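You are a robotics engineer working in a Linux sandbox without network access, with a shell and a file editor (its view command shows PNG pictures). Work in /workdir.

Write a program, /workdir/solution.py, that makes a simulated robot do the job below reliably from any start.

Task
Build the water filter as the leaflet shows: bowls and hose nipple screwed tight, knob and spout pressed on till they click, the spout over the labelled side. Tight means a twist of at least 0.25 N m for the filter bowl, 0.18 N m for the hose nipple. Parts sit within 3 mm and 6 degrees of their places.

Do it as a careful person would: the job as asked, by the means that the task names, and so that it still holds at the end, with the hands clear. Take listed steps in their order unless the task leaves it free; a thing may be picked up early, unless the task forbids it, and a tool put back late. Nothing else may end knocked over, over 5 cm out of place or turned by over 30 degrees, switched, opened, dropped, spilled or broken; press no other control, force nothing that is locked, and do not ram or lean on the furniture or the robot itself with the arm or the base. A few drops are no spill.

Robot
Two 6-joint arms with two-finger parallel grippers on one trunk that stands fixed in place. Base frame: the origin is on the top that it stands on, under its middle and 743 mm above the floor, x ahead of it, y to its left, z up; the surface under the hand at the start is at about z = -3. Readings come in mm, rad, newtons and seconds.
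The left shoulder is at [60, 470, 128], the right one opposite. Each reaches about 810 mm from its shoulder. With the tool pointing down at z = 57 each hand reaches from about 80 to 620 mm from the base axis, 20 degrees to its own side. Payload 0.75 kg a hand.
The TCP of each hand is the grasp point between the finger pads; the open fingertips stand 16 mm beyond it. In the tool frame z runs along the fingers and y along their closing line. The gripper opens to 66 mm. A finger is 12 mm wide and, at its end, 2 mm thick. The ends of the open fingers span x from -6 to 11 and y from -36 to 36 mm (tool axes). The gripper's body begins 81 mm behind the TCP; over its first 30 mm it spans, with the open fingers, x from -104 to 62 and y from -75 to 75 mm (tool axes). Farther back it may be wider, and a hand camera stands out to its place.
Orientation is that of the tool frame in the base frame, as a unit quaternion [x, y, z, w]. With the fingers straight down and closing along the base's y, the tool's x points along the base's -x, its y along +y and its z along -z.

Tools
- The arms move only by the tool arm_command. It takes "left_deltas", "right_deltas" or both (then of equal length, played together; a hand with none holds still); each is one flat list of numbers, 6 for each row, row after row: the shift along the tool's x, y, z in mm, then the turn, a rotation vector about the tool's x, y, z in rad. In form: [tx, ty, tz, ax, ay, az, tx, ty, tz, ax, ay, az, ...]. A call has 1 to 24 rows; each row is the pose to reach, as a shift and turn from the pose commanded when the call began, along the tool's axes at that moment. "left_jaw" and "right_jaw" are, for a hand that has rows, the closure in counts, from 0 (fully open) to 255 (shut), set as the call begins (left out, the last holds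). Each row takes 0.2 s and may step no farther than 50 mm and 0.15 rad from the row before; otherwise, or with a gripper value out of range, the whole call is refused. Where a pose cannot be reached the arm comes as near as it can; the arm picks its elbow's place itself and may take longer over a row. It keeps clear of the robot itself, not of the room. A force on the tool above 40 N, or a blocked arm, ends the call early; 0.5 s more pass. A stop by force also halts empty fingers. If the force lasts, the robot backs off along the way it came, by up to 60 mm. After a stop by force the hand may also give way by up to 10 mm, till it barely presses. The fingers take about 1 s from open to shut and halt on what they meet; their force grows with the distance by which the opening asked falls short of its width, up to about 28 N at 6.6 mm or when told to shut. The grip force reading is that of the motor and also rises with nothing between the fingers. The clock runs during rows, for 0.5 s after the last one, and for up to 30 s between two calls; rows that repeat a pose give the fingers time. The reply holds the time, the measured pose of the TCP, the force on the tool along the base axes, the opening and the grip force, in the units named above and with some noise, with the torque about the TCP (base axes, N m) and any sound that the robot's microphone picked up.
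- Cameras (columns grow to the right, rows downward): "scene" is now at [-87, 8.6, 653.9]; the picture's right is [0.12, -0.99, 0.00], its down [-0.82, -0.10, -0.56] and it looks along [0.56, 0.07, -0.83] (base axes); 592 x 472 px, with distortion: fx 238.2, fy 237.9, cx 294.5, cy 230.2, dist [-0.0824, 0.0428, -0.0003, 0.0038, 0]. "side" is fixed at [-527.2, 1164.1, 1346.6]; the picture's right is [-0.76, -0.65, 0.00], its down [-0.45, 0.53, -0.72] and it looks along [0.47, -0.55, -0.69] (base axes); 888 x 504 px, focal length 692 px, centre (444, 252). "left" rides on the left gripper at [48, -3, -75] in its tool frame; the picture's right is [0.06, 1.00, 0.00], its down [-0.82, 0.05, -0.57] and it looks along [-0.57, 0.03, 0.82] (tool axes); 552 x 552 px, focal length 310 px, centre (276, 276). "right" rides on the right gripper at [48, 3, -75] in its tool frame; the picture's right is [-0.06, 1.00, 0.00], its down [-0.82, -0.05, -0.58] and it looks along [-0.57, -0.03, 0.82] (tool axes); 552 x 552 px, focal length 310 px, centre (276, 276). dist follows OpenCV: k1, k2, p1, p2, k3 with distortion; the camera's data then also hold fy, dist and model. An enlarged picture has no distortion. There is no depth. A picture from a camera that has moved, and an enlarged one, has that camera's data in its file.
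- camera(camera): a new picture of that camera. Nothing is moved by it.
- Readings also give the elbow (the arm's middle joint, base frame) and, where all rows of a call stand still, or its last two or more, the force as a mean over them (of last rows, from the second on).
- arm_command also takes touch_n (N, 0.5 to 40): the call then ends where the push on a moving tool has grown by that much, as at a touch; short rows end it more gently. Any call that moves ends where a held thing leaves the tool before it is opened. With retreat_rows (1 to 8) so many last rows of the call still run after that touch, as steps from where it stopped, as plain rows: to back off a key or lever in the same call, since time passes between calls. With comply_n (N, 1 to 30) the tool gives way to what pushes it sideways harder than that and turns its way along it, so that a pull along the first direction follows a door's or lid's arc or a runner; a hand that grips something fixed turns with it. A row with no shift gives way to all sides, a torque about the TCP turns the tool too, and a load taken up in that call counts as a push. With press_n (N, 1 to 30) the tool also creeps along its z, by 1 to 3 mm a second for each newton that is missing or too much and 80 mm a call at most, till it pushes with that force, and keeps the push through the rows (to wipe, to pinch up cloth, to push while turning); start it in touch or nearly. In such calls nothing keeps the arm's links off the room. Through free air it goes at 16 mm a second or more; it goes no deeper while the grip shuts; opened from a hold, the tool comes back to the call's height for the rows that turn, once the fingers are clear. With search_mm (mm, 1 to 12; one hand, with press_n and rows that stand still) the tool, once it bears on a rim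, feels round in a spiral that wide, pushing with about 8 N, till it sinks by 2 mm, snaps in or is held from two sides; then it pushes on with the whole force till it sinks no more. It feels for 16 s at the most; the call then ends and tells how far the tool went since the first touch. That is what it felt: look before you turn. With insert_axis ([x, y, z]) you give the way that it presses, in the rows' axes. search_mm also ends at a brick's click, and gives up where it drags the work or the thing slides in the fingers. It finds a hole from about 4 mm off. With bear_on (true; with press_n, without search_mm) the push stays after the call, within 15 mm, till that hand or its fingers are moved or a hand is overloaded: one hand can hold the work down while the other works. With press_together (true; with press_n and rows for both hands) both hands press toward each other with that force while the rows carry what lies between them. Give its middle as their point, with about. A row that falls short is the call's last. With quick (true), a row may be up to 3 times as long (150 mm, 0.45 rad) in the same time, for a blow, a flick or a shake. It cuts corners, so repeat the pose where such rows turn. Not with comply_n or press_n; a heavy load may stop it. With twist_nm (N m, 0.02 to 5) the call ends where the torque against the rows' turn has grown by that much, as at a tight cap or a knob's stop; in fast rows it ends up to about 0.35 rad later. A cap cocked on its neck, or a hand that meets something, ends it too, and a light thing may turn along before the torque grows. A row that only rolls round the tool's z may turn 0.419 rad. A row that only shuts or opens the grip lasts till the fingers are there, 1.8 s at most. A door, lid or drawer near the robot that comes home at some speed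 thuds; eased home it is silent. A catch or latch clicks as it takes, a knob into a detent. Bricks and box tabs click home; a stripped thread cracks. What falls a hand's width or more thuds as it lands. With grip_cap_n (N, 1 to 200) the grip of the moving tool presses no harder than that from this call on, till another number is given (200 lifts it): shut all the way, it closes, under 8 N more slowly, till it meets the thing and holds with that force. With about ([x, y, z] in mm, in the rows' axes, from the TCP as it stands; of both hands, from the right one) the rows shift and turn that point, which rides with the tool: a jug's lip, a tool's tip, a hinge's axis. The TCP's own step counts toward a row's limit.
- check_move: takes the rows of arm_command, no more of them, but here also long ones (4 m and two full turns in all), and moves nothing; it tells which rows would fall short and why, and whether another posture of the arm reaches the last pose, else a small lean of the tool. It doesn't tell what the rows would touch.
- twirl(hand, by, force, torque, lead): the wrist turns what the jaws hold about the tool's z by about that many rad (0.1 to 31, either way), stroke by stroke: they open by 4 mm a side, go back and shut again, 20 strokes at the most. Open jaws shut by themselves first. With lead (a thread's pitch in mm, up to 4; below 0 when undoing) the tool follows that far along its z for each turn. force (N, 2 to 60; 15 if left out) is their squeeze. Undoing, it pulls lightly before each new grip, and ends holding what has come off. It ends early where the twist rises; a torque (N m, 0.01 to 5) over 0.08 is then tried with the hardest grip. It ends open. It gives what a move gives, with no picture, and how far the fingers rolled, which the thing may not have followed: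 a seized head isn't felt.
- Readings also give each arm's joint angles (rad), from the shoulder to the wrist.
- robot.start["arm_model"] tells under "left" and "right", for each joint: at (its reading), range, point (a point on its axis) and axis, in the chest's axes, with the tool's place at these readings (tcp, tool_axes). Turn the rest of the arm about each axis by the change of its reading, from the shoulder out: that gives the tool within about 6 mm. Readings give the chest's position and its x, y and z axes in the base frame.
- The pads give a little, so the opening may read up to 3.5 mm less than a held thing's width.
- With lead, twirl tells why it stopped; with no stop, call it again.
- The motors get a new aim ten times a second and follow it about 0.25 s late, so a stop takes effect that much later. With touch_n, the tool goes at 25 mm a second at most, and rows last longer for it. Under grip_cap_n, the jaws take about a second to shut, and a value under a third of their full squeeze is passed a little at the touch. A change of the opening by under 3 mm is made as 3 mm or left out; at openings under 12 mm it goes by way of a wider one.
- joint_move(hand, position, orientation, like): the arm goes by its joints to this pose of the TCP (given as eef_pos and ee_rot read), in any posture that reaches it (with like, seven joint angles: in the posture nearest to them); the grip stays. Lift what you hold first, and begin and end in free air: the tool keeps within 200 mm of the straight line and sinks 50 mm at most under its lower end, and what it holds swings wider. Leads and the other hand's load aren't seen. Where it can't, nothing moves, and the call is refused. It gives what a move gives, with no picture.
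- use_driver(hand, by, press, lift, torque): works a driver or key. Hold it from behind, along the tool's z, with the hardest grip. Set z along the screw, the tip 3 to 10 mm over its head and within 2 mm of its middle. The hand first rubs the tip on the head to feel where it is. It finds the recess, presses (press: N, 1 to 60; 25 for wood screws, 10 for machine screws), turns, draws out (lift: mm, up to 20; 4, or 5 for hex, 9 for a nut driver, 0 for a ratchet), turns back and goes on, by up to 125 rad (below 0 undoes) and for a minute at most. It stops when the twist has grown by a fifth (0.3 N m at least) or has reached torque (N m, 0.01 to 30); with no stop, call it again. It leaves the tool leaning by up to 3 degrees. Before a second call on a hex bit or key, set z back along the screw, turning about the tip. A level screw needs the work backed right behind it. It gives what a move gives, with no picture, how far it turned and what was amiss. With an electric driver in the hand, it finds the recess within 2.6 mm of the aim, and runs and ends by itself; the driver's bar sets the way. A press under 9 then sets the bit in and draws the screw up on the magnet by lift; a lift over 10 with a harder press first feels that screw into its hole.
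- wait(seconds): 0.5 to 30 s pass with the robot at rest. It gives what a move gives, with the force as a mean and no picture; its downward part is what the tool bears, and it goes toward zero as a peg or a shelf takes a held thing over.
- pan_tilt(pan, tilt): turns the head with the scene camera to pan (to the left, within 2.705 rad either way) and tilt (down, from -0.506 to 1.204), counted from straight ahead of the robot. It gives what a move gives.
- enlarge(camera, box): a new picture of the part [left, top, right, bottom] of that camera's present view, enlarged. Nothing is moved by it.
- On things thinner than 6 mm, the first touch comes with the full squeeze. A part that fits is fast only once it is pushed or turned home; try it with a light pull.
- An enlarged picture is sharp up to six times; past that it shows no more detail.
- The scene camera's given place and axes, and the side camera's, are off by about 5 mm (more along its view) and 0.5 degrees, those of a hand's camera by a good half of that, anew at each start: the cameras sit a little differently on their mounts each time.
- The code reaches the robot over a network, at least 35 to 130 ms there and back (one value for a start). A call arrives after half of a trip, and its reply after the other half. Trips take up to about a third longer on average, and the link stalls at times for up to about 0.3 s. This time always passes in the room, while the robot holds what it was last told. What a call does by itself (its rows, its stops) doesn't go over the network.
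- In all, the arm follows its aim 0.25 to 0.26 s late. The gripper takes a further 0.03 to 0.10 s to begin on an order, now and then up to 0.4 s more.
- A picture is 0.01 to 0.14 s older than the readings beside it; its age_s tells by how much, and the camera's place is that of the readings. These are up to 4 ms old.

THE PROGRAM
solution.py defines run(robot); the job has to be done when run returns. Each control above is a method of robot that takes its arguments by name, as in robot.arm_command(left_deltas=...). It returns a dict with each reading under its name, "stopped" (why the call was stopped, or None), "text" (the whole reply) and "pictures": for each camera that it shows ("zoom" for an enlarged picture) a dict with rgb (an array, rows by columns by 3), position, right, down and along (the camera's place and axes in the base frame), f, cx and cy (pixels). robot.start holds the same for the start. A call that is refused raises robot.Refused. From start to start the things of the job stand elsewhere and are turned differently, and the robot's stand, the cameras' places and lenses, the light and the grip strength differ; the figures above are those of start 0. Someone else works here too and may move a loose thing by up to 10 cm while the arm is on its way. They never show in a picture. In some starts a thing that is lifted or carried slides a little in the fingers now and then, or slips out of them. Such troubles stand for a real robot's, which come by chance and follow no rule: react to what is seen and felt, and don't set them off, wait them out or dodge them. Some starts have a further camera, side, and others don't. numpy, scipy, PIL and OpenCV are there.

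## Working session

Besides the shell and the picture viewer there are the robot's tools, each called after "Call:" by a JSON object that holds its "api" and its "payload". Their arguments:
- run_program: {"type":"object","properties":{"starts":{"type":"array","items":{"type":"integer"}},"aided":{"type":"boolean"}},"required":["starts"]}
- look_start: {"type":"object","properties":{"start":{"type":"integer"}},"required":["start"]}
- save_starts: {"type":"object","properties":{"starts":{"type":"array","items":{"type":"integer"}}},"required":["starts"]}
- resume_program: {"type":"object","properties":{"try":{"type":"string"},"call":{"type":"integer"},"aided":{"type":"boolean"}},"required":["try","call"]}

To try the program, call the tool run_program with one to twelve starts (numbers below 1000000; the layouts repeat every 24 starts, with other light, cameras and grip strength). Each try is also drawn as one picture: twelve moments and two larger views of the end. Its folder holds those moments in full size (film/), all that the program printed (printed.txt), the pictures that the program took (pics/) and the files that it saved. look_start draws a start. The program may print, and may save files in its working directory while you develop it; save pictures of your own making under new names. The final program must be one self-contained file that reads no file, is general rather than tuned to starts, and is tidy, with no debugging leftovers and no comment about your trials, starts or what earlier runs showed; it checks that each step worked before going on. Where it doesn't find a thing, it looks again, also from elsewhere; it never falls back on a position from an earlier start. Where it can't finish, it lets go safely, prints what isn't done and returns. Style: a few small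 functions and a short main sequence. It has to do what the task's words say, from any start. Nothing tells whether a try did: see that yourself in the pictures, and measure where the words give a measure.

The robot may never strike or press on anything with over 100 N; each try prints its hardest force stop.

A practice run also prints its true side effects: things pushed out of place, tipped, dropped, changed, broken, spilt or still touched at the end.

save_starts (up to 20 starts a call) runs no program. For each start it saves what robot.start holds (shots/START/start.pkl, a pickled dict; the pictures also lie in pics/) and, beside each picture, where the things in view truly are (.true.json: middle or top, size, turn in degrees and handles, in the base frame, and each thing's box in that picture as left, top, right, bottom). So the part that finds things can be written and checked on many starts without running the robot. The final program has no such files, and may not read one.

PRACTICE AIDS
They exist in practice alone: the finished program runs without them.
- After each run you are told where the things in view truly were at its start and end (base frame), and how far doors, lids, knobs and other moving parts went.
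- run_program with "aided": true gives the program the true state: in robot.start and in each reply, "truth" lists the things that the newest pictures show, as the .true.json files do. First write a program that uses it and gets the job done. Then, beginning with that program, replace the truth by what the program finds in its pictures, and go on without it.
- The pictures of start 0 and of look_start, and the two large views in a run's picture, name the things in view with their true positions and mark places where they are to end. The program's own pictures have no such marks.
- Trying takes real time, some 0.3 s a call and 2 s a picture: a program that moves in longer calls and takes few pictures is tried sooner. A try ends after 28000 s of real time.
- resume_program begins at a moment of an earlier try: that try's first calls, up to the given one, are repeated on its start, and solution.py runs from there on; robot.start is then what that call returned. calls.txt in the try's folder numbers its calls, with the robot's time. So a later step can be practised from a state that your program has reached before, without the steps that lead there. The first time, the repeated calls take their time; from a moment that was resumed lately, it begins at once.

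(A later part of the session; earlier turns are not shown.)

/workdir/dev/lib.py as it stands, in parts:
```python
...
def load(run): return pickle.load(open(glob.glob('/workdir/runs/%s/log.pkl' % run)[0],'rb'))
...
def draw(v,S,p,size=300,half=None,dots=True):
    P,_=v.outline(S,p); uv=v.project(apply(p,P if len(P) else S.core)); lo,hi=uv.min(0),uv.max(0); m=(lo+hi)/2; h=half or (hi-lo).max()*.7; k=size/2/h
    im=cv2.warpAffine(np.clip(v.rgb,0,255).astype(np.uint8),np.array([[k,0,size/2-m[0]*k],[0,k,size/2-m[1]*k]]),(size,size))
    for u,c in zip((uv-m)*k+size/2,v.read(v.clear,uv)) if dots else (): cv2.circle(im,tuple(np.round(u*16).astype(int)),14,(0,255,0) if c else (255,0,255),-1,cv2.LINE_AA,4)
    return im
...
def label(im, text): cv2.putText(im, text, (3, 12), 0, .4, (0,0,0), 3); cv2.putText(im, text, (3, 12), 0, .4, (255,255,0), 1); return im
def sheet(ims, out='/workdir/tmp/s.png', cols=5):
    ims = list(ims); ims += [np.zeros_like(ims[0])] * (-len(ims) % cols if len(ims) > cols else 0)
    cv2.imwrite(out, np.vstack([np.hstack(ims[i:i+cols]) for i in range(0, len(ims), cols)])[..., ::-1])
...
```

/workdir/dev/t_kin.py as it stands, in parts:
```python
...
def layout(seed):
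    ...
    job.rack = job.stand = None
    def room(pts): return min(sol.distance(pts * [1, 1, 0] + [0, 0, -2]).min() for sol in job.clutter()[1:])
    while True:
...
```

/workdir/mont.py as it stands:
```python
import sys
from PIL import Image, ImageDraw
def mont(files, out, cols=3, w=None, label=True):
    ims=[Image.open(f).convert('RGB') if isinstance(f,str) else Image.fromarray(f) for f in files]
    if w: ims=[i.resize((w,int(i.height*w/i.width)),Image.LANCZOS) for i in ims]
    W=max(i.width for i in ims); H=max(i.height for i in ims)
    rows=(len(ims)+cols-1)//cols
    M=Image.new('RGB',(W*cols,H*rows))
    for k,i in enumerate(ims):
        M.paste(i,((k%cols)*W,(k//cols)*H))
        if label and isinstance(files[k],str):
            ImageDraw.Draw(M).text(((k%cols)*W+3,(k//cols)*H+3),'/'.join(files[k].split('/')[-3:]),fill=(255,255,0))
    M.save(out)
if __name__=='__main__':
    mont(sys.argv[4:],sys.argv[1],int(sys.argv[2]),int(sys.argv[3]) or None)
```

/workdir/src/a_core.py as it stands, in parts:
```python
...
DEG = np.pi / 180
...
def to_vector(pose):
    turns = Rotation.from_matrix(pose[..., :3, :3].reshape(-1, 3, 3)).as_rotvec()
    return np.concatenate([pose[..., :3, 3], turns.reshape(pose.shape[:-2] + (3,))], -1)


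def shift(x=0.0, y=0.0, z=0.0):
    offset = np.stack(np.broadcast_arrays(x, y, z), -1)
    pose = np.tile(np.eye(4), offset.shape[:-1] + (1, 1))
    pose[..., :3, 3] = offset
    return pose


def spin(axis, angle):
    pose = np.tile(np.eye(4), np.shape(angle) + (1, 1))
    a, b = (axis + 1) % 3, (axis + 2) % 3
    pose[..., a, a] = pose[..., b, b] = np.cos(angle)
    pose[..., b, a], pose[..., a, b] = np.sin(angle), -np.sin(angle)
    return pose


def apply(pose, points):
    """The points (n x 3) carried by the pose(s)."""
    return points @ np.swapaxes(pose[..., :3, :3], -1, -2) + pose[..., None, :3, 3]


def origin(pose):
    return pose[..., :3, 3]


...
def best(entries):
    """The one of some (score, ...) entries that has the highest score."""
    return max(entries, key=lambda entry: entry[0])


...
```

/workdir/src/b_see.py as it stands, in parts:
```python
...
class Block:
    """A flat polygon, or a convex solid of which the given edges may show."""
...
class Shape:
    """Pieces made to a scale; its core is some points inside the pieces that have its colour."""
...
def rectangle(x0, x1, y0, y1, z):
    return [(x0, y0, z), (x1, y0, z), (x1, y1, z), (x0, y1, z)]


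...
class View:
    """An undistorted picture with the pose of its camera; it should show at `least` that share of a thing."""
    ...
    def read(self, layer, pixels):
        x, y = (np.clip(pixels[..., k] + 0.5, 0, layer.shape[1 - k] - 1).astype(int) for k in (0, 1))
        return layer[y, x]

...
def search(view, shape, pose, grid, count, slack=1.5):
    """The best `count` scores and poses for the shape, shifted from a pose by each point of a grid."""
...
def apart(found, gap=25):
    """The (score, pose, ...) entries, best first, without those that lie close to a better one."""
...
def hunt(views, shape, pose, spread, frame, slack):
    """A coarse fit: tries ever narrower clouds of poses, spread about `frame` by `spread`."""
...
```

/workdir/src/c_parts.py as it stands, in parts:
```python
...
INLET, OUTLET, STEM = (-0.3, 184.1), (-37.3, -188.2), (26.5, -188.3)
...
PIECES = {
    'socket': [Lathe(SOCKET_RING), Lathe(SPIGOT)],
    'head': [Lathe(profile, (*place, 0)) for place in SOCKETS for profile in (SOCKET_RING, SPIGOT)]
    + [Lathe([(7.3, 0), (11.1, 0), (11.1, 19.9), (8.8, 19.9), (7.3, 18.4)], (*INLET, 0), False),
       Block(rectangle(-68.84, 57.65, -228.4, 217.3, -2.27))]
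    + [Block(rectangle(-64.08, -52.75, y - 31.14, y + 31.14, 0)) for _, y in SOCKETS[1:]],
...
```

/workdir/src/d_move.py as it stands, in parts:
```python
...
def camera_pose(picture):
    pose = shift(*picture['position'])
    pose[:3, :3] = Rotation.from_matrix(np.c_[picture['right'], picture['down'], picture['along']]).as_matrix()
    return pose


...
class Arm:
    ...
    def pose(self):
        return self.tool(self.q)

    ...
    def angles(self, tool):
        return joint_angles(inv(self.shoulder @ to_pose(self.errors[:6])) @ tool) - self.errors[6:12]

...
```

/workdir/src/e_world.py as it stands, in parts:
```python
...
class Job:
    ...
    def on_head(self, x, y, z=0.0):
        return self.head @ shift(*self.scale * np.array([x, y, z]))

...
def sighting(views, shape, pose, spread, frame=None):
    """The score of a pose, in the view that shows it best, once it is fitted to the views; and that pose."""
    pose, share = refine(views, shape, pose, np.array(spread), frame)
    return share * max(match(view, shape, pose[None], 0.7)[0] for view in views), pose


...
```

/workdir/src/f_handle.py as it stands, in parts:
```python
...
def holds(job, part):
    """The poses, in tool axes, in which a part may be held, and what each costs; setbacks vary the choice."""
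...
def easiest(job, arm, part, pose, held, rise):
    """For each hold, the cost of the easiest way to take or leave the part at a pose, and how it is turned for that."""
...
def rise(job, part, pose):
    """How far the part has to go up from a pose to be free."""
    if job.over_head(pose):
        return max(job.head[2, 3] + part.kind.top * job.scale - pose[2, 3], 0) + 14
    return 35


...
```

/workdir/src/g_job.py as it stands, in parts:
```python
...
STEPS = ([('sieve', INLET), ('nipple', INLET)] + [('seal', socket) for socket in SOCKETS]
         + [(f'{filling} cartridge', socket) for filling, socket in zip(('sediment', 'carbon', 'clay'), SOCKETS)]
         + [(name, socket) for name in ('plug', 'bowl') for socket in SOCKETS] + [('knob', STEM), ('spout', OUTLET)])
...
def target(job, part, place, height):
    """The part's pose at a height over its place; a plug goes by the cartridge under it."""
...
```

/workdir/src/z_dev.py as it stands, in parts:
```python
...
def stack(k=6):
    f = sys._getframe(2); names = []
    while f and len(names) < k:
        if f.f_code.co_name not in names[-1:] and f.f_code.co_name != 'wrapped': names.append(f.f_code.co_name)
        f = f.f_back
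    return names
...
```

```bash
cd /workdir && sed -i 's/sol.distance(pts \* \[1, 1, 0\] + \[0, 0, -2\])/sol.distance(pts * [1, 1, 0] + [0, 0, z]).min() for z in (-2, 30) for sol in job.clutter()[1:]) #/' dev/t_kin.py && grep -n "def room" dev/t_kin.py && cat > tmp/q1.py <<'EOF'
import sys
src = open('/workdir/dev/t_kin.py').read().split("if __name__")[0]
exec(src)
for seed in (124,159,162,41):
    job = layout(seed); p=job.parts[15]
    for o,(n,pl) in zip(job.parts[:15], STEPS): o.pose = job.on_head(*pl, o.kind.seat); o.fitted=True
    print(seed, 'head', origin(job.head)[:2].round(), origin(p.pose)[:2].round(), round(np.arctan2(p.pose[1,0], p.pose[0,0])/DEG)%360)
    goal = target(job,p,OUTLET,4.5)
    held,costs = holds(job,p)
    for arm in job.arms:
        a = easiest(job,arm,p,p.pose,held,rise(job,p,p.pose))[0]; b = easiest(job,arm,p,goal,held,rise(job,p,goal))[0]
        for h,c,x,y in zip(held,costs,a,b):
            T = inv(h)
            if np.isfinite(x) or np.isfinite(y):
                if arm.name=='right': print('  ',arm.name,'from %.0f tilt %.2f'%(np.arctan2(-T[1,2],-T[0,2])/DEG, np.arctan2(-h[0,2],-h[2,2])),'%.1f take %.1f put %.1f'%(c,x,y), arm.angles(p.pose@T), arm.angles(goal@T))
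    break
EOF
python tmp/q1.py
```

```text
14:    def room(pts): return min(sol.distance(pts * [1, 1, 0] + [0, 0, z]).min() for z in (-2, 30) for sol in job.clutter()[1:]) #.min() for sol in job.clutter()[1:])
124 head [313. 113.] [ 455. -339.] 216
   right from 105 tilt 0.75 1.2 take inf put 0.6 [ 0.1   0.59  1.38  0.47  1.71 -2.37] [ 0.81  0.21  1.94  0.88  0.83 -1.59]
   right from 120 tilt 0.75 1.7 take inf put 0.6 [ 0.16  0.67  1.23  0.36  1.85 -2.51] [ 0.78  0.3   1.79  0.81  1.06 -1.73]
   right from 135 tilt 0.75 2.5 take inf put 0.6 [ 0.22  0.73  1.12  0.23  1.96 -2.68] [ 0.78  0.41  1.62  0.74  1.28 -1.85]
   right from -135 tilt 0.75 2.5 take 0.6 put inf [ 0.6   0.57  1.41 -0.57  1.68  2.5 ] [ 1.03  1.15  0.24  0.15  2.47 -2.76]
   right from -120 tilt 0.75 1.7 take 0.6 put inf [ 0.65  0.49  1.57 -0.68  1.52  2.38] [ 1.09  1.18  0.2  -0.07  2.51  3.2 ]
   right from -105 tilt 0.75 1.2 take 0.7 put inf [ 0.68  0.39  1.73 -0.78  1.34  2.27] [ 1.15  1.11  0.33 -0.28  2.43  2.89]
   right from 60 tilt 0.90 1.9 take 0.7 put inf [-0.06  0.37  1.86  0.91  1.28 -2.15] [ 1.08  0.04  2.27  2.89  0.06 -2.88]
   right from 75 tilt 0.90 1.4 take inf put 2.4 [-0.03  0.48  1.68  0.78  1.47 -2.21] [ 0.94  0.07  2.23  1.55  0.32 -1.8 ]
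   right from 90 tilt 0.90 1.2 take inf put 1.5 [ 0.02  0.58  1.49  0.66  1.66 -2.28] [ 0.83  0.13  2.14  1.3   0.6  -1.8 ]
   right from 105 tilt 0.90 1.4 take inf put 0.8 [ 0.07  0.68  1.3   0.55  1.83 -2.38] [ 0.76  0.22  2.    1.13  0.86 -1.84]
   right from 120 tilt 0.90 2.0 take inf put 0.7 [ 0.14  0.77  1.13  0.43  1.99 -2.5 ] [ 0.73  0.33  1.83  0.99  1.11 -1.9 ]
   right from 135 tilt 0.90 2.7 take inf put 0.7 [ 0.21  0.85  0.98  0.29  2.13 -2.66] [ 0.73  0.45  1.63  0.87  1.34 -1.97]
   right from -135 tilt 0.90 2.7 take 0.6 put inf [ 0.63  0.66  1.34 -0.65  1.8   2.51] [ 1.02  1.22  0.2   0.22  2.6  -2.71]
   right from -120 tilt 0.90 2.0 take 0.7 put inf [ 0.69  0.56  1.52 -0.77  1.62  2.42] [ 1.09  1.22  0.2  -0.08  2.62  3.19]
   right from -105 tilt 0.90 1.4 take 0.7 put inf [ 0.73  0.45  1.71 -0.89  1.43  2.35] [ 1.16  1.22  0.2  -0.37  2.59  2.82]
   right from -90 tilt 0.90 1.2 take 0.8 put inf [ 0.76  0.35  1.9  -1.02  1.24  2.3 ] [ 1.23  1.22  0.2  -0.61  2.51  2.5 ]
   right from -75 tilt 0.90 1.4 take 0.9 put inf [ 0.75  0.24  2.08 -1.19  1.03  2.26] [ 1.29  0.98  0.67 -0.64  2.21  2.44]
   right from -60 tilt 0.90 1.9 take 1.0 put inf [ 0.72  0.15  2.24 -1.4   0.82  2.25] [ 1.35  0.83  0.97 -0.72  1.98  2.35]
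   right from 45 tilt 1.05 2.9 take 0.9 put inf [-0.11  0.33  2.06  1.21  1.18 -2.26] [ 1.24  0.09  2.33 -2.28  0.45  2.56]
   right from 60 tilt 1.05 2.2 take 0.8 put inf [-0.1   0.44  1.86  1.02  1.37 -2.26] [ 1.07  0.06  2.36  3.04  0.33 -3.03]
   right from 90 tilt 1.05 1.4 take inf put 1.4 [-0.01  0.66  1.44  0.75  1.76 -2.31] [ 0.79  0.16  2.21  1.63  0.7  -2.15]
   right from 105 tilt 1.05 1.6 take inf put 0.9 [ 0.05  0.77  1.23  0.63  1.95 -2.37] [ 0.71  0.26  2.06  1.35  0.94 -2.08]
   right from 120 tilt 1.05 2.2 take inf put 0.8 [ 0.12  0.87  1.02  0.51  2.13 -2.47] [ 0.68  0.38  1.86  1.15  1.18 -2.06]
   right from 135 tilt 1.05 2.9 take inf put 0.7 [ 0.2   0.96  0.84  0.37  2.29 -2.61] [ 0.68  0.5   1.65  1.    1.41 -2.07]
   right from -135 tilt 1.05 2.9 take 1.7 put inf [ 0.66  0.74  1.27 -0.74  1.91  2.52] [ 1.02  1.26  0.2   0.3   2.7  -2.65]
   right from -120 tilt 1.05 2.2 take 0.7 put inf [ 0.72  0.64  1.48 -0.85  1.72  2.46] [ 1.09  1.27  0.2  -0.09  2.73  3.19]
   right from -105 tilt 1.05 1.6 take 0.8 put inf [ 0.77  0.52  1.7  -0.98  1.52  2.42] [ 1.17  1.27  0.2  -0.46  2.69  2.75]
   right from -90 tilt 1.05 1.4 take 0.9 put inf [ 0.8   0.41  1.9  -1.14  1.33  2.41] [ 1.24  1.26  0.2  -0.74  2.59  2.41]
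   right from -75 tilt 1.05 1.6 take 1.0 put inf [ 0.8   0.31  2.1  -1.33  1.13  2.43] [ 1.31  1.13  0.47 -0.8   2.36  2.32]
   right from -60 tilt 1.05 2.2 take 1.1 put inf [ 0.77  0.2   2.28 -1.59  0.94  2.48] [ 1.37  0.92  0.89 -0.83  2.08  2.32]
   right from -45 tilt 1.05 2.9 take 1.4 put inf [ 0.68  0.12  2.43 -1.96  0.75  2.6 ] [ 1.42  0.76  1.18 -0.9   1.84  2.28]
   right from 45 tilt 1.20 3.1 take 0.9 put inf [-0.15  0.41  2.07  1.32  1.29 -2.39] [ 1.26  0.15  2.4  -2.53  0.68  2.83]
   right from 60 tilt 1.20 2.4 take 1.5 put inf [-0.13  0.51  1.85  1.12  1.47 -2.34] [ 1.07  0.12  2.44  3.05  0.61 -3.05]
   right from 90 tilt 1.20 1.7 take inf put 1.2 [-0.04  0.74  1.4   0.83  1.86 -2.33] [ 0.75  0.22  2.27  1.87  0.85 -2.4 ]
   right from 105 tilt 1.20 1.9 take inf put 1.0 [ 0.03  0.86  1.16  0.72  2.06 -2.36] [ 0.67  0.32  2.1   1.52  1.05 -2.27]
   right from 120 tilt 1.20 2.4 take inf put 0.9 [ 0.11  0.97  0.92  0.61  2.26 -2.42] [ 0.65  0.44  1.89  1.29  1.27 -2.19]
   right from 135 tilt 1.20 3.2 take inf put 0.8 [ 0.19  1.09  0.69  0.47  2.45 -2.53] [ 0.65  0.56  1.65  1.11  1.49 -2.15]
   right from -120 tilt 1.20 2.4 take 0.8 put inf [ 0.74  0.71  1.44 -0.94  1.82  2.48] [ 1.09  1.31  0.2  -0.1   2.83  3.17]
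   right from -105 tilt 1.20 1.9 take 0.8 put inf [ 0.8   0.6   1.67 -1.07  1.62  2.48] [ 1.17  1.31  0.2  -0.6   2.78  2.64]
   right from -90 tilt 1.20 1.7 take 0.9 put inf [ 0.83  0.49  1.9  -1.23  1.43  2.51] [ 1.25  1.31  0.2  -0.91  2.66  2.29]
   right from -75 tilt 1.20 1.9 take 1.0 put inf [ 0.84  0.38  2.11 -1.44  1.25  2.57] [ 1.32  1.31  0.2  -1.08  2.51  2.07]
   right from -60 tilt 1.20 2.4 take 1.4 put inf [ 0.81  0.29  2.31 -1.73  1.09  2.66] [ 1.39  1.01  0.81 -0.96  2.18  2.26]
   right from -45 tilt 1.20 3.1 take inf put 6.4 [ 0.72  0.2   2.47 -2.12  0.96  2.81] [ 1.45  0.83  1.15 -1.01  1.92  2.28]
```

```bash
cd /workdir && python - <<'EOF'
import json,glob
for s in range(24):
    for f in glob.glob(f'shots/{s}/pics/*scene*.true.json')+glob.glob(f'shots/{s}/*scene*.true.json'):
        T=json.load(open(f))
        T=T if isinstance(T,list) else T.get('things',T)
        print(s,[(t['name'],t.get('centre'),t.get('size'),t.get('turn',t.get('yaw_deg'))) for t in T if 'leaf' in t['name'] or 'head' in t['name']])
T=json.load(open(glob.glob('shots/0/**/*scene*.true.json',recursive=True)[0]))
print([t['name'] for t in T] if isinstance(T,list) else T.keys())
EOF
```

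```text
0 []
1 []
2 []
3 []
4 []
5 []
6 []
7 []
8 []
9 []
10 []
11 []
dict_keys(['time_s', 'things'])
```

View /workdir/start0/pics/000_side.png

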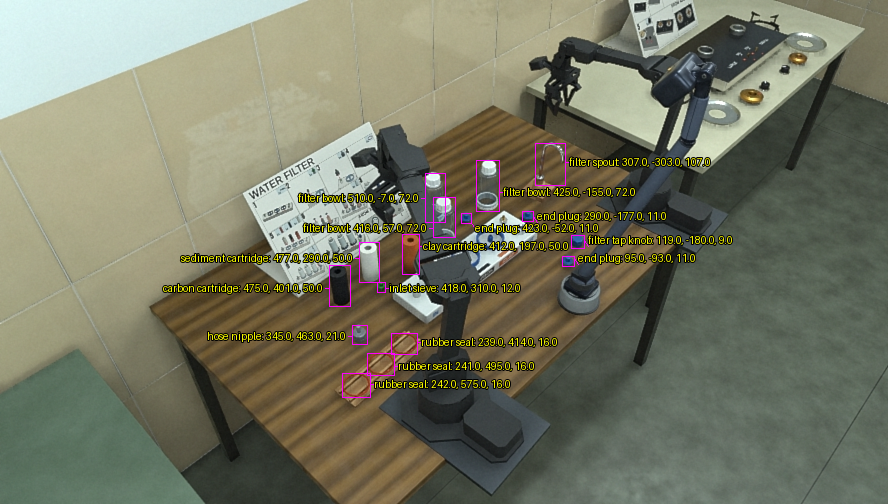

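```bash
cd /workdir && ls runs/025_start12 runs/025_start12/pics | head -20; ls runs | sed 's/.*_start//' | sort -n | uniq | tr '\n' ' '; ls runs/025_start12/pics | grep scene | head
```

```text
runs/025_start12:
calls.txt
film
film.png
log.pkl
log.txt
pics
printed.txt
solution.py

runs/025_start12/pics:
000_left.json
000_left.png
000_right.json
000_right.png
000_scene.json
000_scene.png
000_side.json
000_side.png
007_scene.json
0 4 7 12 13 14 15 16 17 18 19 20 21 22 23 24 25 26 27 28 29 30 31 32 33 34 35 37 38 42 48 49 50 51 52 53 54 55 56 57 58 59 73 77 78 79 80 81 82 83 96 97 98 99 100 101 103 104 105 107 124 125 129 000_scene.json
000_scene.png
007_scene.json
007_scene.png
```

```bash
cd /workdir && cat > tmp/q2.py <<'EOF'
import glob,json,cv2,numpy as np
got={}
for d in sorted(glob.glob('runs/02*_start*')):
    s=int(d.split('start')[1])%24
    f=sorted(glob.glob(d+'/pics/*_scene.png'))
    if len(f)>1: got[s]=f[1]
ims=[]
for s in sorted(got):
    im=cv2.imread(got[s]); c=json.load(open(got[s][:-3]+'json'))
    X,Y=np.meshgrid(np.arange(850,250,-4.),np.arange(750,-750,-4.),indexing='ij')
    P=np.stack([X,Y,0*X-4],-1).reshape(-1,3)-c['position']
    R=np.array([c['right'],c['down'],c['along']])
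    K=np.array([[c['f'],0,c['cx']],[0,c.get('fy',c['f']),c['cy']],[0,0,1]])
    uv,_=cv2.projectPoints(P@R.T,np.zeros(3),np.zeros(3),K,np.array(c['dist']))
    o=cv2.remap(im,uv.reshape(X.shape+(2,)).astype(np.float32),None,cv2.INTER_LINEAR)
    for x in (500,600,700): o[(850-x)//4,::5]=(0,0,255)
    for y in (-400,-200,0,200,400): o[::5,(750-y)//4]=(0,255,0) if y else (0,255,255)
    cv2.putText(o,str(s),(3,14),0,.5,(255,0,0),2)
    ims.append(o)
cv2.imwrite('tmp/s.png',np.vstack([np.hstack(ims[i:i+4]) for i in range(0,24,4)]))
EOF
python tmp/q2.py
```

```text
(no output)
```

View /workdir/tmp/s.png

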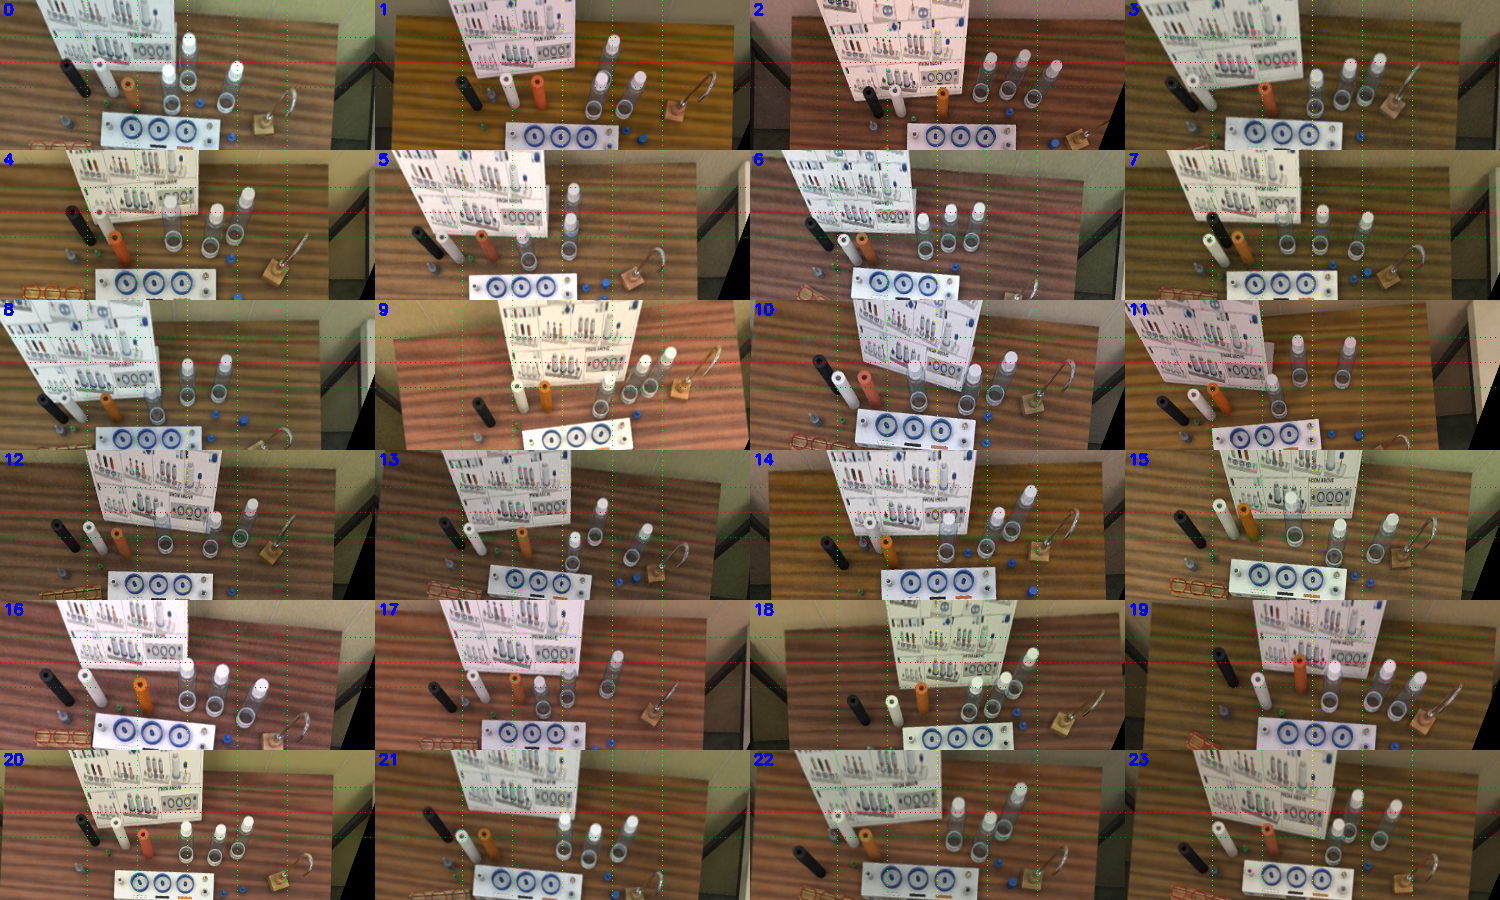

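```bash
cd /workdir && cat > tmp/q3.py <<'EOF'
import glob,json,cv2,numpy as np
got={}
for d in sorted(glob.glob('runs/02*_start*')):
    s=int(d.split('start')[1])%24
    f=sorted(glob.glob(d+'/pics/*_scene.png'))
    if len(f)>1: got[s]=f[1]
ims=[]
for s in (0,2,9,11):
    im=cv2.imread(got[s]); ims.append(cv2.resize(im[0:260,40:440],None,fx=1.8,fy=1.8,interpolation=cv2.INTER_CUBIC))
cv2.imwrite('tmp/s.png',np.vstack([np.hstack(ims[i:i+2]) for i in range(0,4,2)]))
EOF
python tmp/q3.py
```

```text
(no output)
```

View /workdir/tmp/s.png

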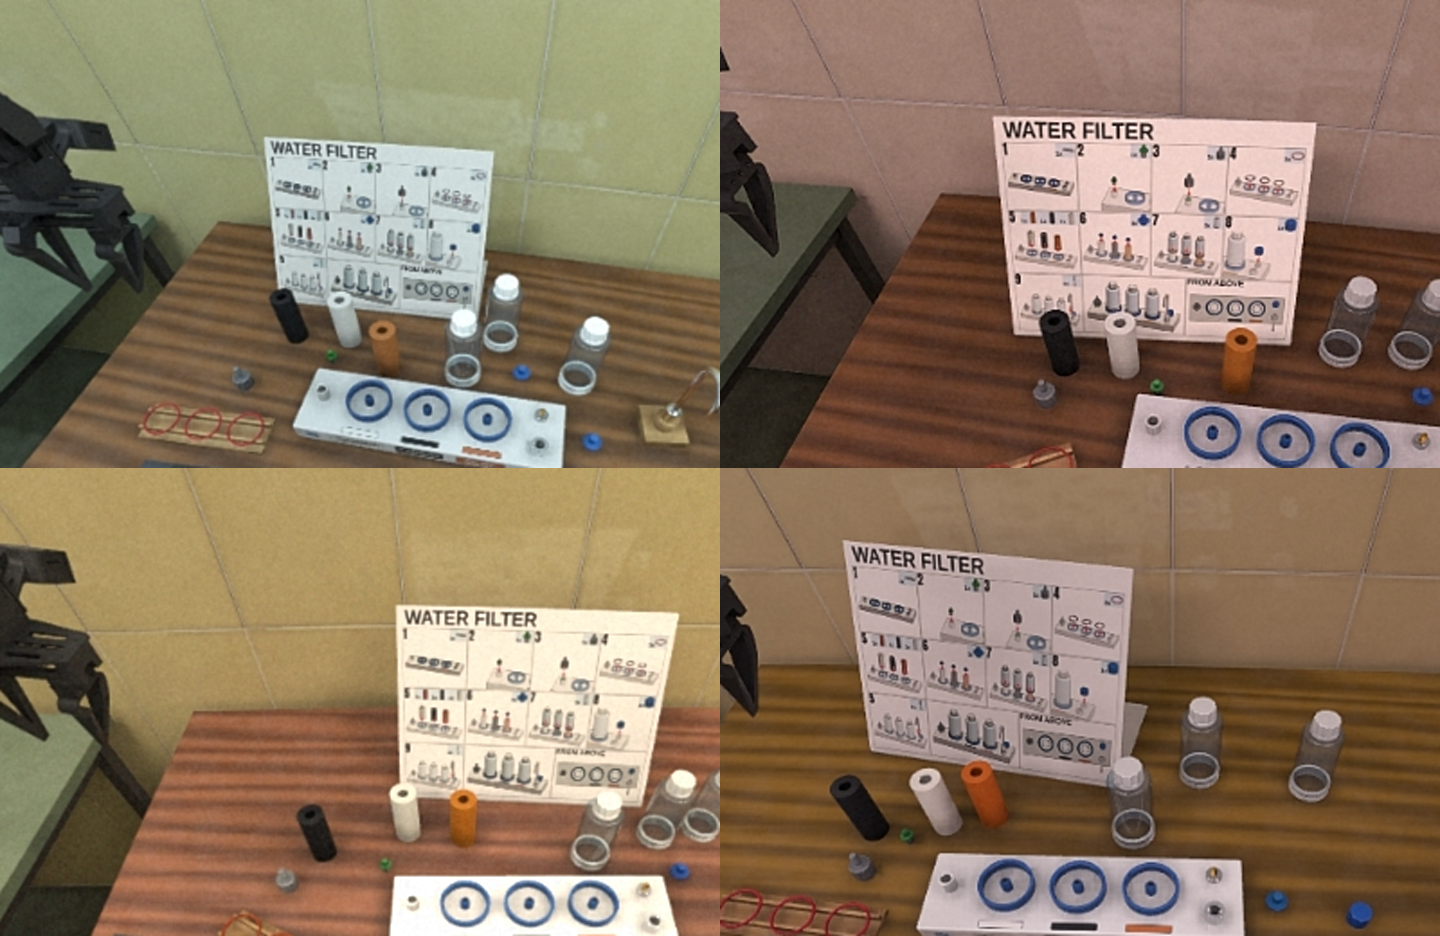

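```bash
cd /workdir && cat >> tmp/q3.py <<'EOF'
from scipy.optimize import least_squares
from scipy.spatial.transform import Rotation as Ro
C={2:((720,0),[(993,116),(1316,123),(1290,345),(1014,334)]),9:((0,468),[(396,605),(678,613),(641,806),(400,796)]),11:((720,468),[(842,540),(1133,569),(1118,791),(870,751)]),0:((0,0),[(264,137),(494,151),(483,319),(285,300)])}
for s,(o,P) in C.items():
    uv=(np.array(P)-o)/1.8+[40,0]; c=json.load(open(got[s][:-3]+'json'))
    R=np.array([c['right'],c['down'],c['along']]); K=np.array([[c['f'],0,c['cx']],[0,c.get('fy',c['f']),c['cy']],[0,0,1]])
    def f(x):
        Q=np.array([(0,x[3]/2,x[4]),(0,-x[3]/2,x[4]),(0,-x[3]/2,0),(0,x[3]/2,0)])
        Q=Ro.from_euler('yz',[x[5],x[2]]).apply(Q)+[x[0],x[1],-4]-c['position']
        return (cv2.projectPoints(Q@R.T,np.zeros(3),np.zeros(3),K,np.array(c['dist']))[0].reshape(-1,2)-uv).ravel()
    r=least_squares(f,[500,100,0,400,300,.3]); print(s,r.x.round(2),r.fun.round(1))
import pickle
L=pickle.load(open('tmp/layouts.pkl','rb')); print([L[k]['scale'] for k in C])
EOF
python tmp/q3.py
```

```text
2 [4.6124e+02 1.1822e+02 7.0000e-02 4.2822e+02 3.0695e+02 5.3000e-01] [ 0.   0.   0.1  0.  -0.1 -0.1 -0.   0.1]
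9 [ 5.1347e+02 -2.9820e+01  7.0000e-02  4.3244e+02  3.0844e+02  5.3000e-01] [ 0.  -0.1  0.   0.1 -0.  -0.1 -0.   0.1]
11 [ 5.0180e+02  3.8035e+02 -1.0000e-01  4.2542e+02  3.0337e+02  5.2000e-01] [-0.  0.  0. -0. -0.  0.  0. -0.]
0 [ 5.7438e+02  2.5567e+02 -2.0000e-02  4.2921e+02  3.0768e+02  4.5000e-01] [-0.1  0.4  1.2 -0.3 -1.3 -0.3  0.1  0.2]
[np.float64(0.9216397017841291), np.float64(0.9165892390723616), np.float64(0.9126442396528062), np.float64(0.9982940188619464)]
```

```bash
cd /workdir && cat > dev/t_leaf.py <<'EOF'
exec(open('/workdir/dev/lib.py').read())
import json
PIECES.setdefault('leaflet', [Block(apply(spin(Y, -60 * DEG), np.array(rectangle(0, 307, -215, 215, 0))))])
def find(view, table):
    shape, spread = Shape(PIECES['leaflet']), np.array([10, 10, 5, 0.005, 0.01, 0.04])
    grid = np.mgrid[400:700:8.0, -400:600:8.0, 0:1].reshape(3, -1).T
    found = [entry for yaw in np.arange(-15, 16, 3) * DEG for entry in search(view, shape, shift(z=table) @ spin(Z, yaw), grid, 3, 5)]
    return [sighting([view], shape, hunt([view], shape, pose, spread, pose, 5), spread) for _, pose in apart(found)[:5]], [s for s,_ in apart(found)[:5]]
ims=[]
for d in sorted(glob.glob('runs/02[257]_start*')):
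    f=sorted(glob.glob(d+'/pics/*_scene.png'))[1]; im=cv2.imread(f)[...,::-1]; c=json.load(open(f[:-3]+'json'))
    K=np.array([[c['f'],0,c['cx']],[0,c.get('fy',c['f']),c['cy']],[0,0,1]])
    v=View(dict(c,rgb=cv2.undistort(im,K,np.array(c['dist']))),camera_pose(c)); t=time.time()
    R,S=find(v,-4); s,p=best(R)
    print(d[5:], np.array(S), np.array([r[0] for r in R]), to_vector(p)[[0,1,2,5]], '%.1fs'%(time.time()-t))
    ims.append(label(draw(v,Shape(PIECES['leaflet']),p,200),d[5:]))
sheet(ims,cols=7)
EOF
python dev/t_leaf.py
```

```text
022_start53 [0.66 0.56 0.56 0.47 0.43] [0.72 0.72 0.71 0.72 0.34] [465.23 275.2   23.19  -0.05] 1.6s
022_start54 [0.48 0.42 0.4  0.38 0.34] [0.25 0.22 0.25 0.23 0.16] [552.27 301.08  -5.52  -0.2 ] 1.6s
022_start73 [0.45 0.43 0.43 0.37 0.37] [0.29 0.3  0.74 0.31 0.2 ] [612.78 169.72 -45.93   0.01] 1.6s
022_start77 [0.59 0.54 0.5  0.41 0.39] [0.46 0.33 0.45 0.22 0.32] [540.26 272.41  -0.91   0.01] 1.6s
022_start78 [0.47 0.41 0.39 0.37 0.37] [0.23 0.24 0.24 0.19 0.19] [483.81 247.17 -20.17  -0.03] 1.6s
022_start79 [0.81 0.55 0.55 0.45 0.4 ] [0.84 0.83 0.8  0.84 0.78] [595.08 254.3  -25.2   -0.02] 1.6s
022_start80 [0.7  0.5  0.46 0.41 0.4 ] [0.73 0.73 0.37 0.2  0.54] [435.9  322.21  12.91   0.07] 1.6s
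022_start81 [0.84 0.68 0.63 0.56 0.52] [0.77 0.77 0.77 0.3  0.77] [514.66 -26.49 -10.23   0.06] 1.6s
022_start82 [0.56 0.46 0.41 0.4  0.4 ] [0.91 0.72 0.46 0.22 0.19] [571.08 104.79 -33.78  -0.31] 1.6s
022_start83 [0.77 0.56 0.42 0.41 0.41] [0.8  0.8  0.8  0.27 0.14] [508.92 378.24 -21.66  -0.08] 1.6s
025_start12 [0.88 0.48 0.47 0.45 0.44] [0.89 0.18 0.89 0.71 0.28] [543.89 123.27  -6.07  -0.13] 1.6s
025_start13 [0.43 0.42 0.4  0.4  0.38] [0.24 0.31 0.41 0.19 0.24] [597.07 179.87 -42.03   0.06] 1.6s
025_start14 [0.59 0.56 0.55 0.43 0.41] [0.87 0.87 0.28 0.88 0.26] [495.79  97.52  27.14   0.  ] 1.6s
025_start15 [0.52 0.49 0.48 0.47 0.46] [0.85 0.33 0.29 0.25 0.27] [541.16  68.18  29.87  -0.01] 1.7s
025_start16 [0.83 0.57 0.56 0.56 0.46] [0.83 0.83 0.84 0.84 0.84] [584.91 217.51 -19.06  -0.06] 1.7s
025_start17 [0.61 0.59 0.53 0.48 0.45] [0.87 0.39 0.44 0.43 0.39] [521.6  156.48  31.19  -0.05] 1.6s
025_start18 [0.44 0.44 0.43 0.43 0.4 ] [0.26 0.22 0.15 0.25 0.28] [650.42 397.18   5.63  -0.04] 1.7s
025_start19 [0.77 0.44 0.44 0.41 0.38] [0.82 0.29 0.81 0.81 0.25] [570.78  -9.6  -22.19  -0.07] 1.6s
025_start20 [0.76 0.58 0.53 0.49 0.49] [0.87 0.82 0.87 0.87 0.87] [573.73 156.18 -25.39   0.09] 1.6s
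025_start21 [0.87 0.7  0.5  0.48 0.35] [0.85 0.85 0.85 0.85 0.18] [600.48 164.91 -14.23  -0.09] 1.6s
027_start124 [0.73 0.58 0.52 0.48 0.47] [0.86 0.85 0.85 0.29 0.41] [595.48 169.7  -27.68   0.11] 1.6s
027_start125 [0.61 0.56 0.56 0.47 0.43] [0.42 0.76 0.37 0.36 0.24] [472.73 271.36  33.48  -0.04] 1.6s
027_start129 [0.83 0.64 0.48 0.48 0.47] [0.75 0.75 0.71 0.7  0.24] [507.54 -30.38  -0.21   0.07] 1.6s
027_start22 [0.73 0.6  0.56 0.53 0.45] [0.87 0.46 0.88 0.88 0.87] [528.52 198.23  22.21   0.08] 1.5s
027_start23 [0.57 0.57 0.55 0.46 0.46] [0.37 0.45 0.39 0.5  0.38] [519.94 158.31  22.13  -0.17] 1.6s
027_start37 [0.43 0.39 0.38 0.37 0.37] [0.31 0.21 0.85 0.2  0.29] [594.56 177.83 -64.99   0.05] 1.6s
027_start38 [0.67 0.59 0.54 0.52 0.42] [0.89 0.89 0.53 0.89 0.35] [486.75 103.14  20.84   0.01] 1.6s
027_start42 [0.5  0.43 0.43 0.37 0.34] [0.3  0.17 0.24 0.19 0.07] [421.28 355.56   2.65  -0.03] 1.6s
```

View /workdir/tmp/s.png

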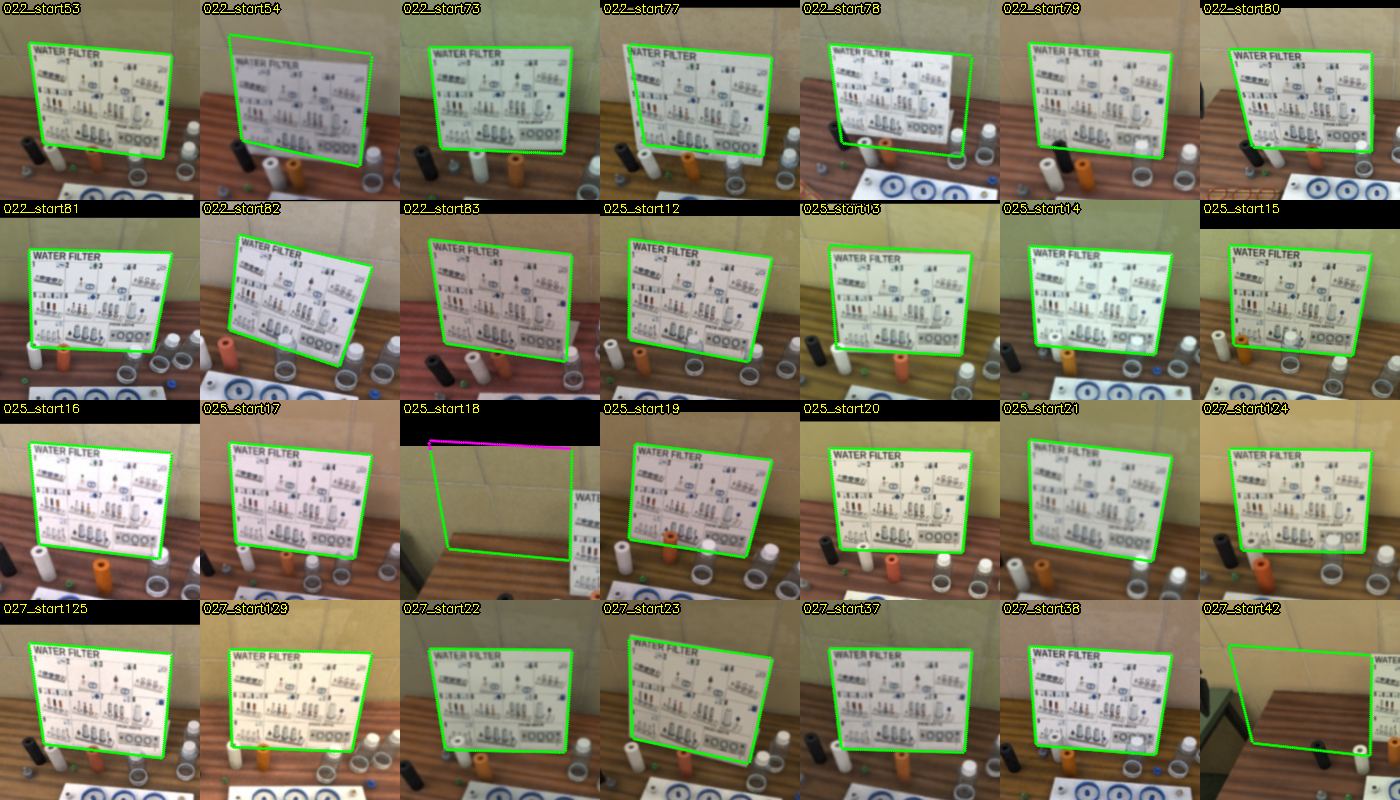

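```bash
cd /workdir && python - <<'EOF'
exec(open('/workdir/dev/lib.py').read())
s=open('dev/t_leaf.py').read()
s=s.replace("np.mgrid[400:700:8.0, -400:600:8.0, 0:1]","np.mgrid[405:720:9.0, -315:585:9.0, -90:61:15.0]").replace("np.arange(-15, 16, 3)","np.arange(-20, 21, 4)").replace("3, 5)]","3, 6)]").replace("[10, 10, 5,","[10, 10, 10,")
s=s.replace("s,p=best(R)","s,p=best(R); eye=origin(v.pose); k=(eye[2]+4)/(eye[2]-p[2,3])").replace("to_vector(p)[[0,1,2,5]]","(eye+k*(origin(p)-eye))[:2].round(), round(k,2), to_vector(p)[3:]")
open('dev/t_leaf.py','w').write(s)
EOF
python dev/t_leaf.py
```

```text
022_start53 [0.82 0.77 0.77 0.65 0.49] [0.72 0.71 0.71 0.43 0.45] [489. 286.] 1.04 [-0.   -0.01 -0.05] 2.6s
022_start54 [0.84 0.75 0.73 0.54 0.51] [0.83 0.83 0.83 0.82 0.83] [526. 283.] 0.91 [-0.01 -0.01 -0.03] 2.6s
022_start73 [0.89 0.74 0.65 0.62 0.54] [0.88 0.88 0.88 0.88 0.88] [579. 155.] 0.93 [-0.   -0.01  0.11] 2.7s
022_start77 [0.79 0.76 0.72 0.63 0.48] [0.7  0.71 0.73 0.45 0.57] [506. 285.] 1.06 [-0.    0.   -0.05] 2.7s
022_start78 [0.87 0.76 0.73 0.6  0.59] [0.85 0.86 0.86 0.85 0.52] [520. 282.] 0.9 [-0.01 -0.01 -0.04] 2.6s
022_start79 [0.87 0.75 0.69 0.65 0.64] [0.83 0.83 0.83 0.83 0.83] [574. 247.] 0.97 [0.01 0.04 0.  ] 2.7s
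022_start80 [0.8  0.75 0.62 0.58 0.57] [0.74 0.75 0.74 0.41 0.73] [450. 330.] 1.03 [-0.01 -0.02  0.06] 2.7s
022_start81 [0.84 0.82 0.78 0.69 0.62] [0.77 0.77 0.77 0.77 0.49] [509. -26.] 0.99 [0.   0.01 0.07] 2.7s
022_start82 [0.86 0.82 0.8  0.6  0.49] [0.91 0.91 0.91 0.91 0.68] [542. 101.] 0.96 [-0.   -0.   -0.31] 2.6s
022_start83 [0.83 0.77 0.75 0.58 0.56] [0.8  0.8  0.8  0.8  0.74] [493. 368.] 0.97 [-0.01  0.01 -0.08] 2.7s
025_start12 [0.87 0.83 0.68 0.6  0.55] [0.89 0.89 0.89 0.89 0.36] [542. 123.] 1.0 [-0.01  0.01 -0.13] 2.8s
025_start13 [0.87 0.77 0.67 0.65 0.6 ] [0.88 0.88 0.88 0.53 0.88] [556. 161.] 0.92 [0.01 0.02 0.1 ] 2.7s
025_start14 [0.9  0.81 0.64 0.61 0.55] [0.87 0.87 0.87 0.87 0.87] [525. 102.] 1.05 [-0. -0.  0.] 2.6s
025_start15 [0.83 0.77 0.61 0.6  0.56] [0.85 0.85 0.85 0.86 0.27] [575.  71.] 1.06 [-0.  0. -0.] 2.7s
025_start16 [0.86 0.84 0.76 0.69 0.68] [0.83 0.83 0.83 0.83 0.84] [570. 213.] 0.98 [-0.01 -0.   -0.04] 2.7s
025_start17 [0.89 0.77 0.65 0.61 0.61] [0.87 0.86 0.88 0.87 0.87] [556. 165.] 1.06 [-0.01 -0.03 -0.06] 2.7s
025_start18 [0.8  0.74 0.58 0.56 0.55] [0.77 0.77 0.39 0.78 0.73] [508. -39.] 0.92 [0.04 0.   0.07] 2.7s
025_start19 [0.83 0.78 0.7  0.57 0.49] [0.81 0.81 0.81 0.81 0.32] [554.  -9.] 0.97 [ 0.01  0.01 -0.08] 2.6s
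025_start20 [0.86 0.85 0.67 0.65 0.58] [0.87 0.87 0.87 0.87 0.87] [553. 151.] 0.97 [0.01 0.02 0.09] 2.7s
025_start21 [0.87 0.87 0.79 0.66 0.58] [0.86 0.85 0.84 0.85 0.85] [590. 162.] 0.98 [ 0.02  0.01 -0.08] 2.7s
027_start124 [0.87 0.85 0.57 0.57 0.57] [0.85 0.85 0.85 0.85 0.86] [571. 165.] 0.97 [-0.    0.01  0.09] 2.7s
027_start125 [0.81 0.8  0.75 0.66 0.63] [0.76 0.76 0.76 0.32 0.76] [507. 287.] 1.06 [-0.01 -0.02 -0.04] 2.8s
027_start129 [0.8  0.71 0.69 0.69 0.6 ] [0.76 0.75 0.72 0.76 0.42] [511. -32.] 1.01 [0.01 0.   0.08] 2.7s
027_start22 [0.89 0.76 0.64 0.63 0.58] [0.88 0.88 0.87 0.87 0.87] [554. 206.] 1.04 [-0.01 -0.01  0.08] 2.7s
027_start23 [0.9  0.86 0.72 0.7  0.58] [0.9  0.9  0.9  0.9  0.42] [538. 176.] 1.07 [-0.    0.   -0.21] 2.7s
027_start37 [0.9  0.86 0.83 0.63 0.61] [0.89 0.89 0.89 0.88 0.88] [537. 162.] 0.91 [0.02 0.03 0.12] 2.7s
027_start38 [0.87 0.71 0.64 0.64 0.58] [0.89 0.89 0.89 0.89 0.89] [509. 107.] 1.04 [-0.    0.    0.01] 2.7s
027_start42 [0.78 0.75 0.72 0.51 0.46] [0.76 0.76 0.76 0.76 0.75] [502. -46.] 0.91 [0.02 0.01 0.08] 2.7s
```

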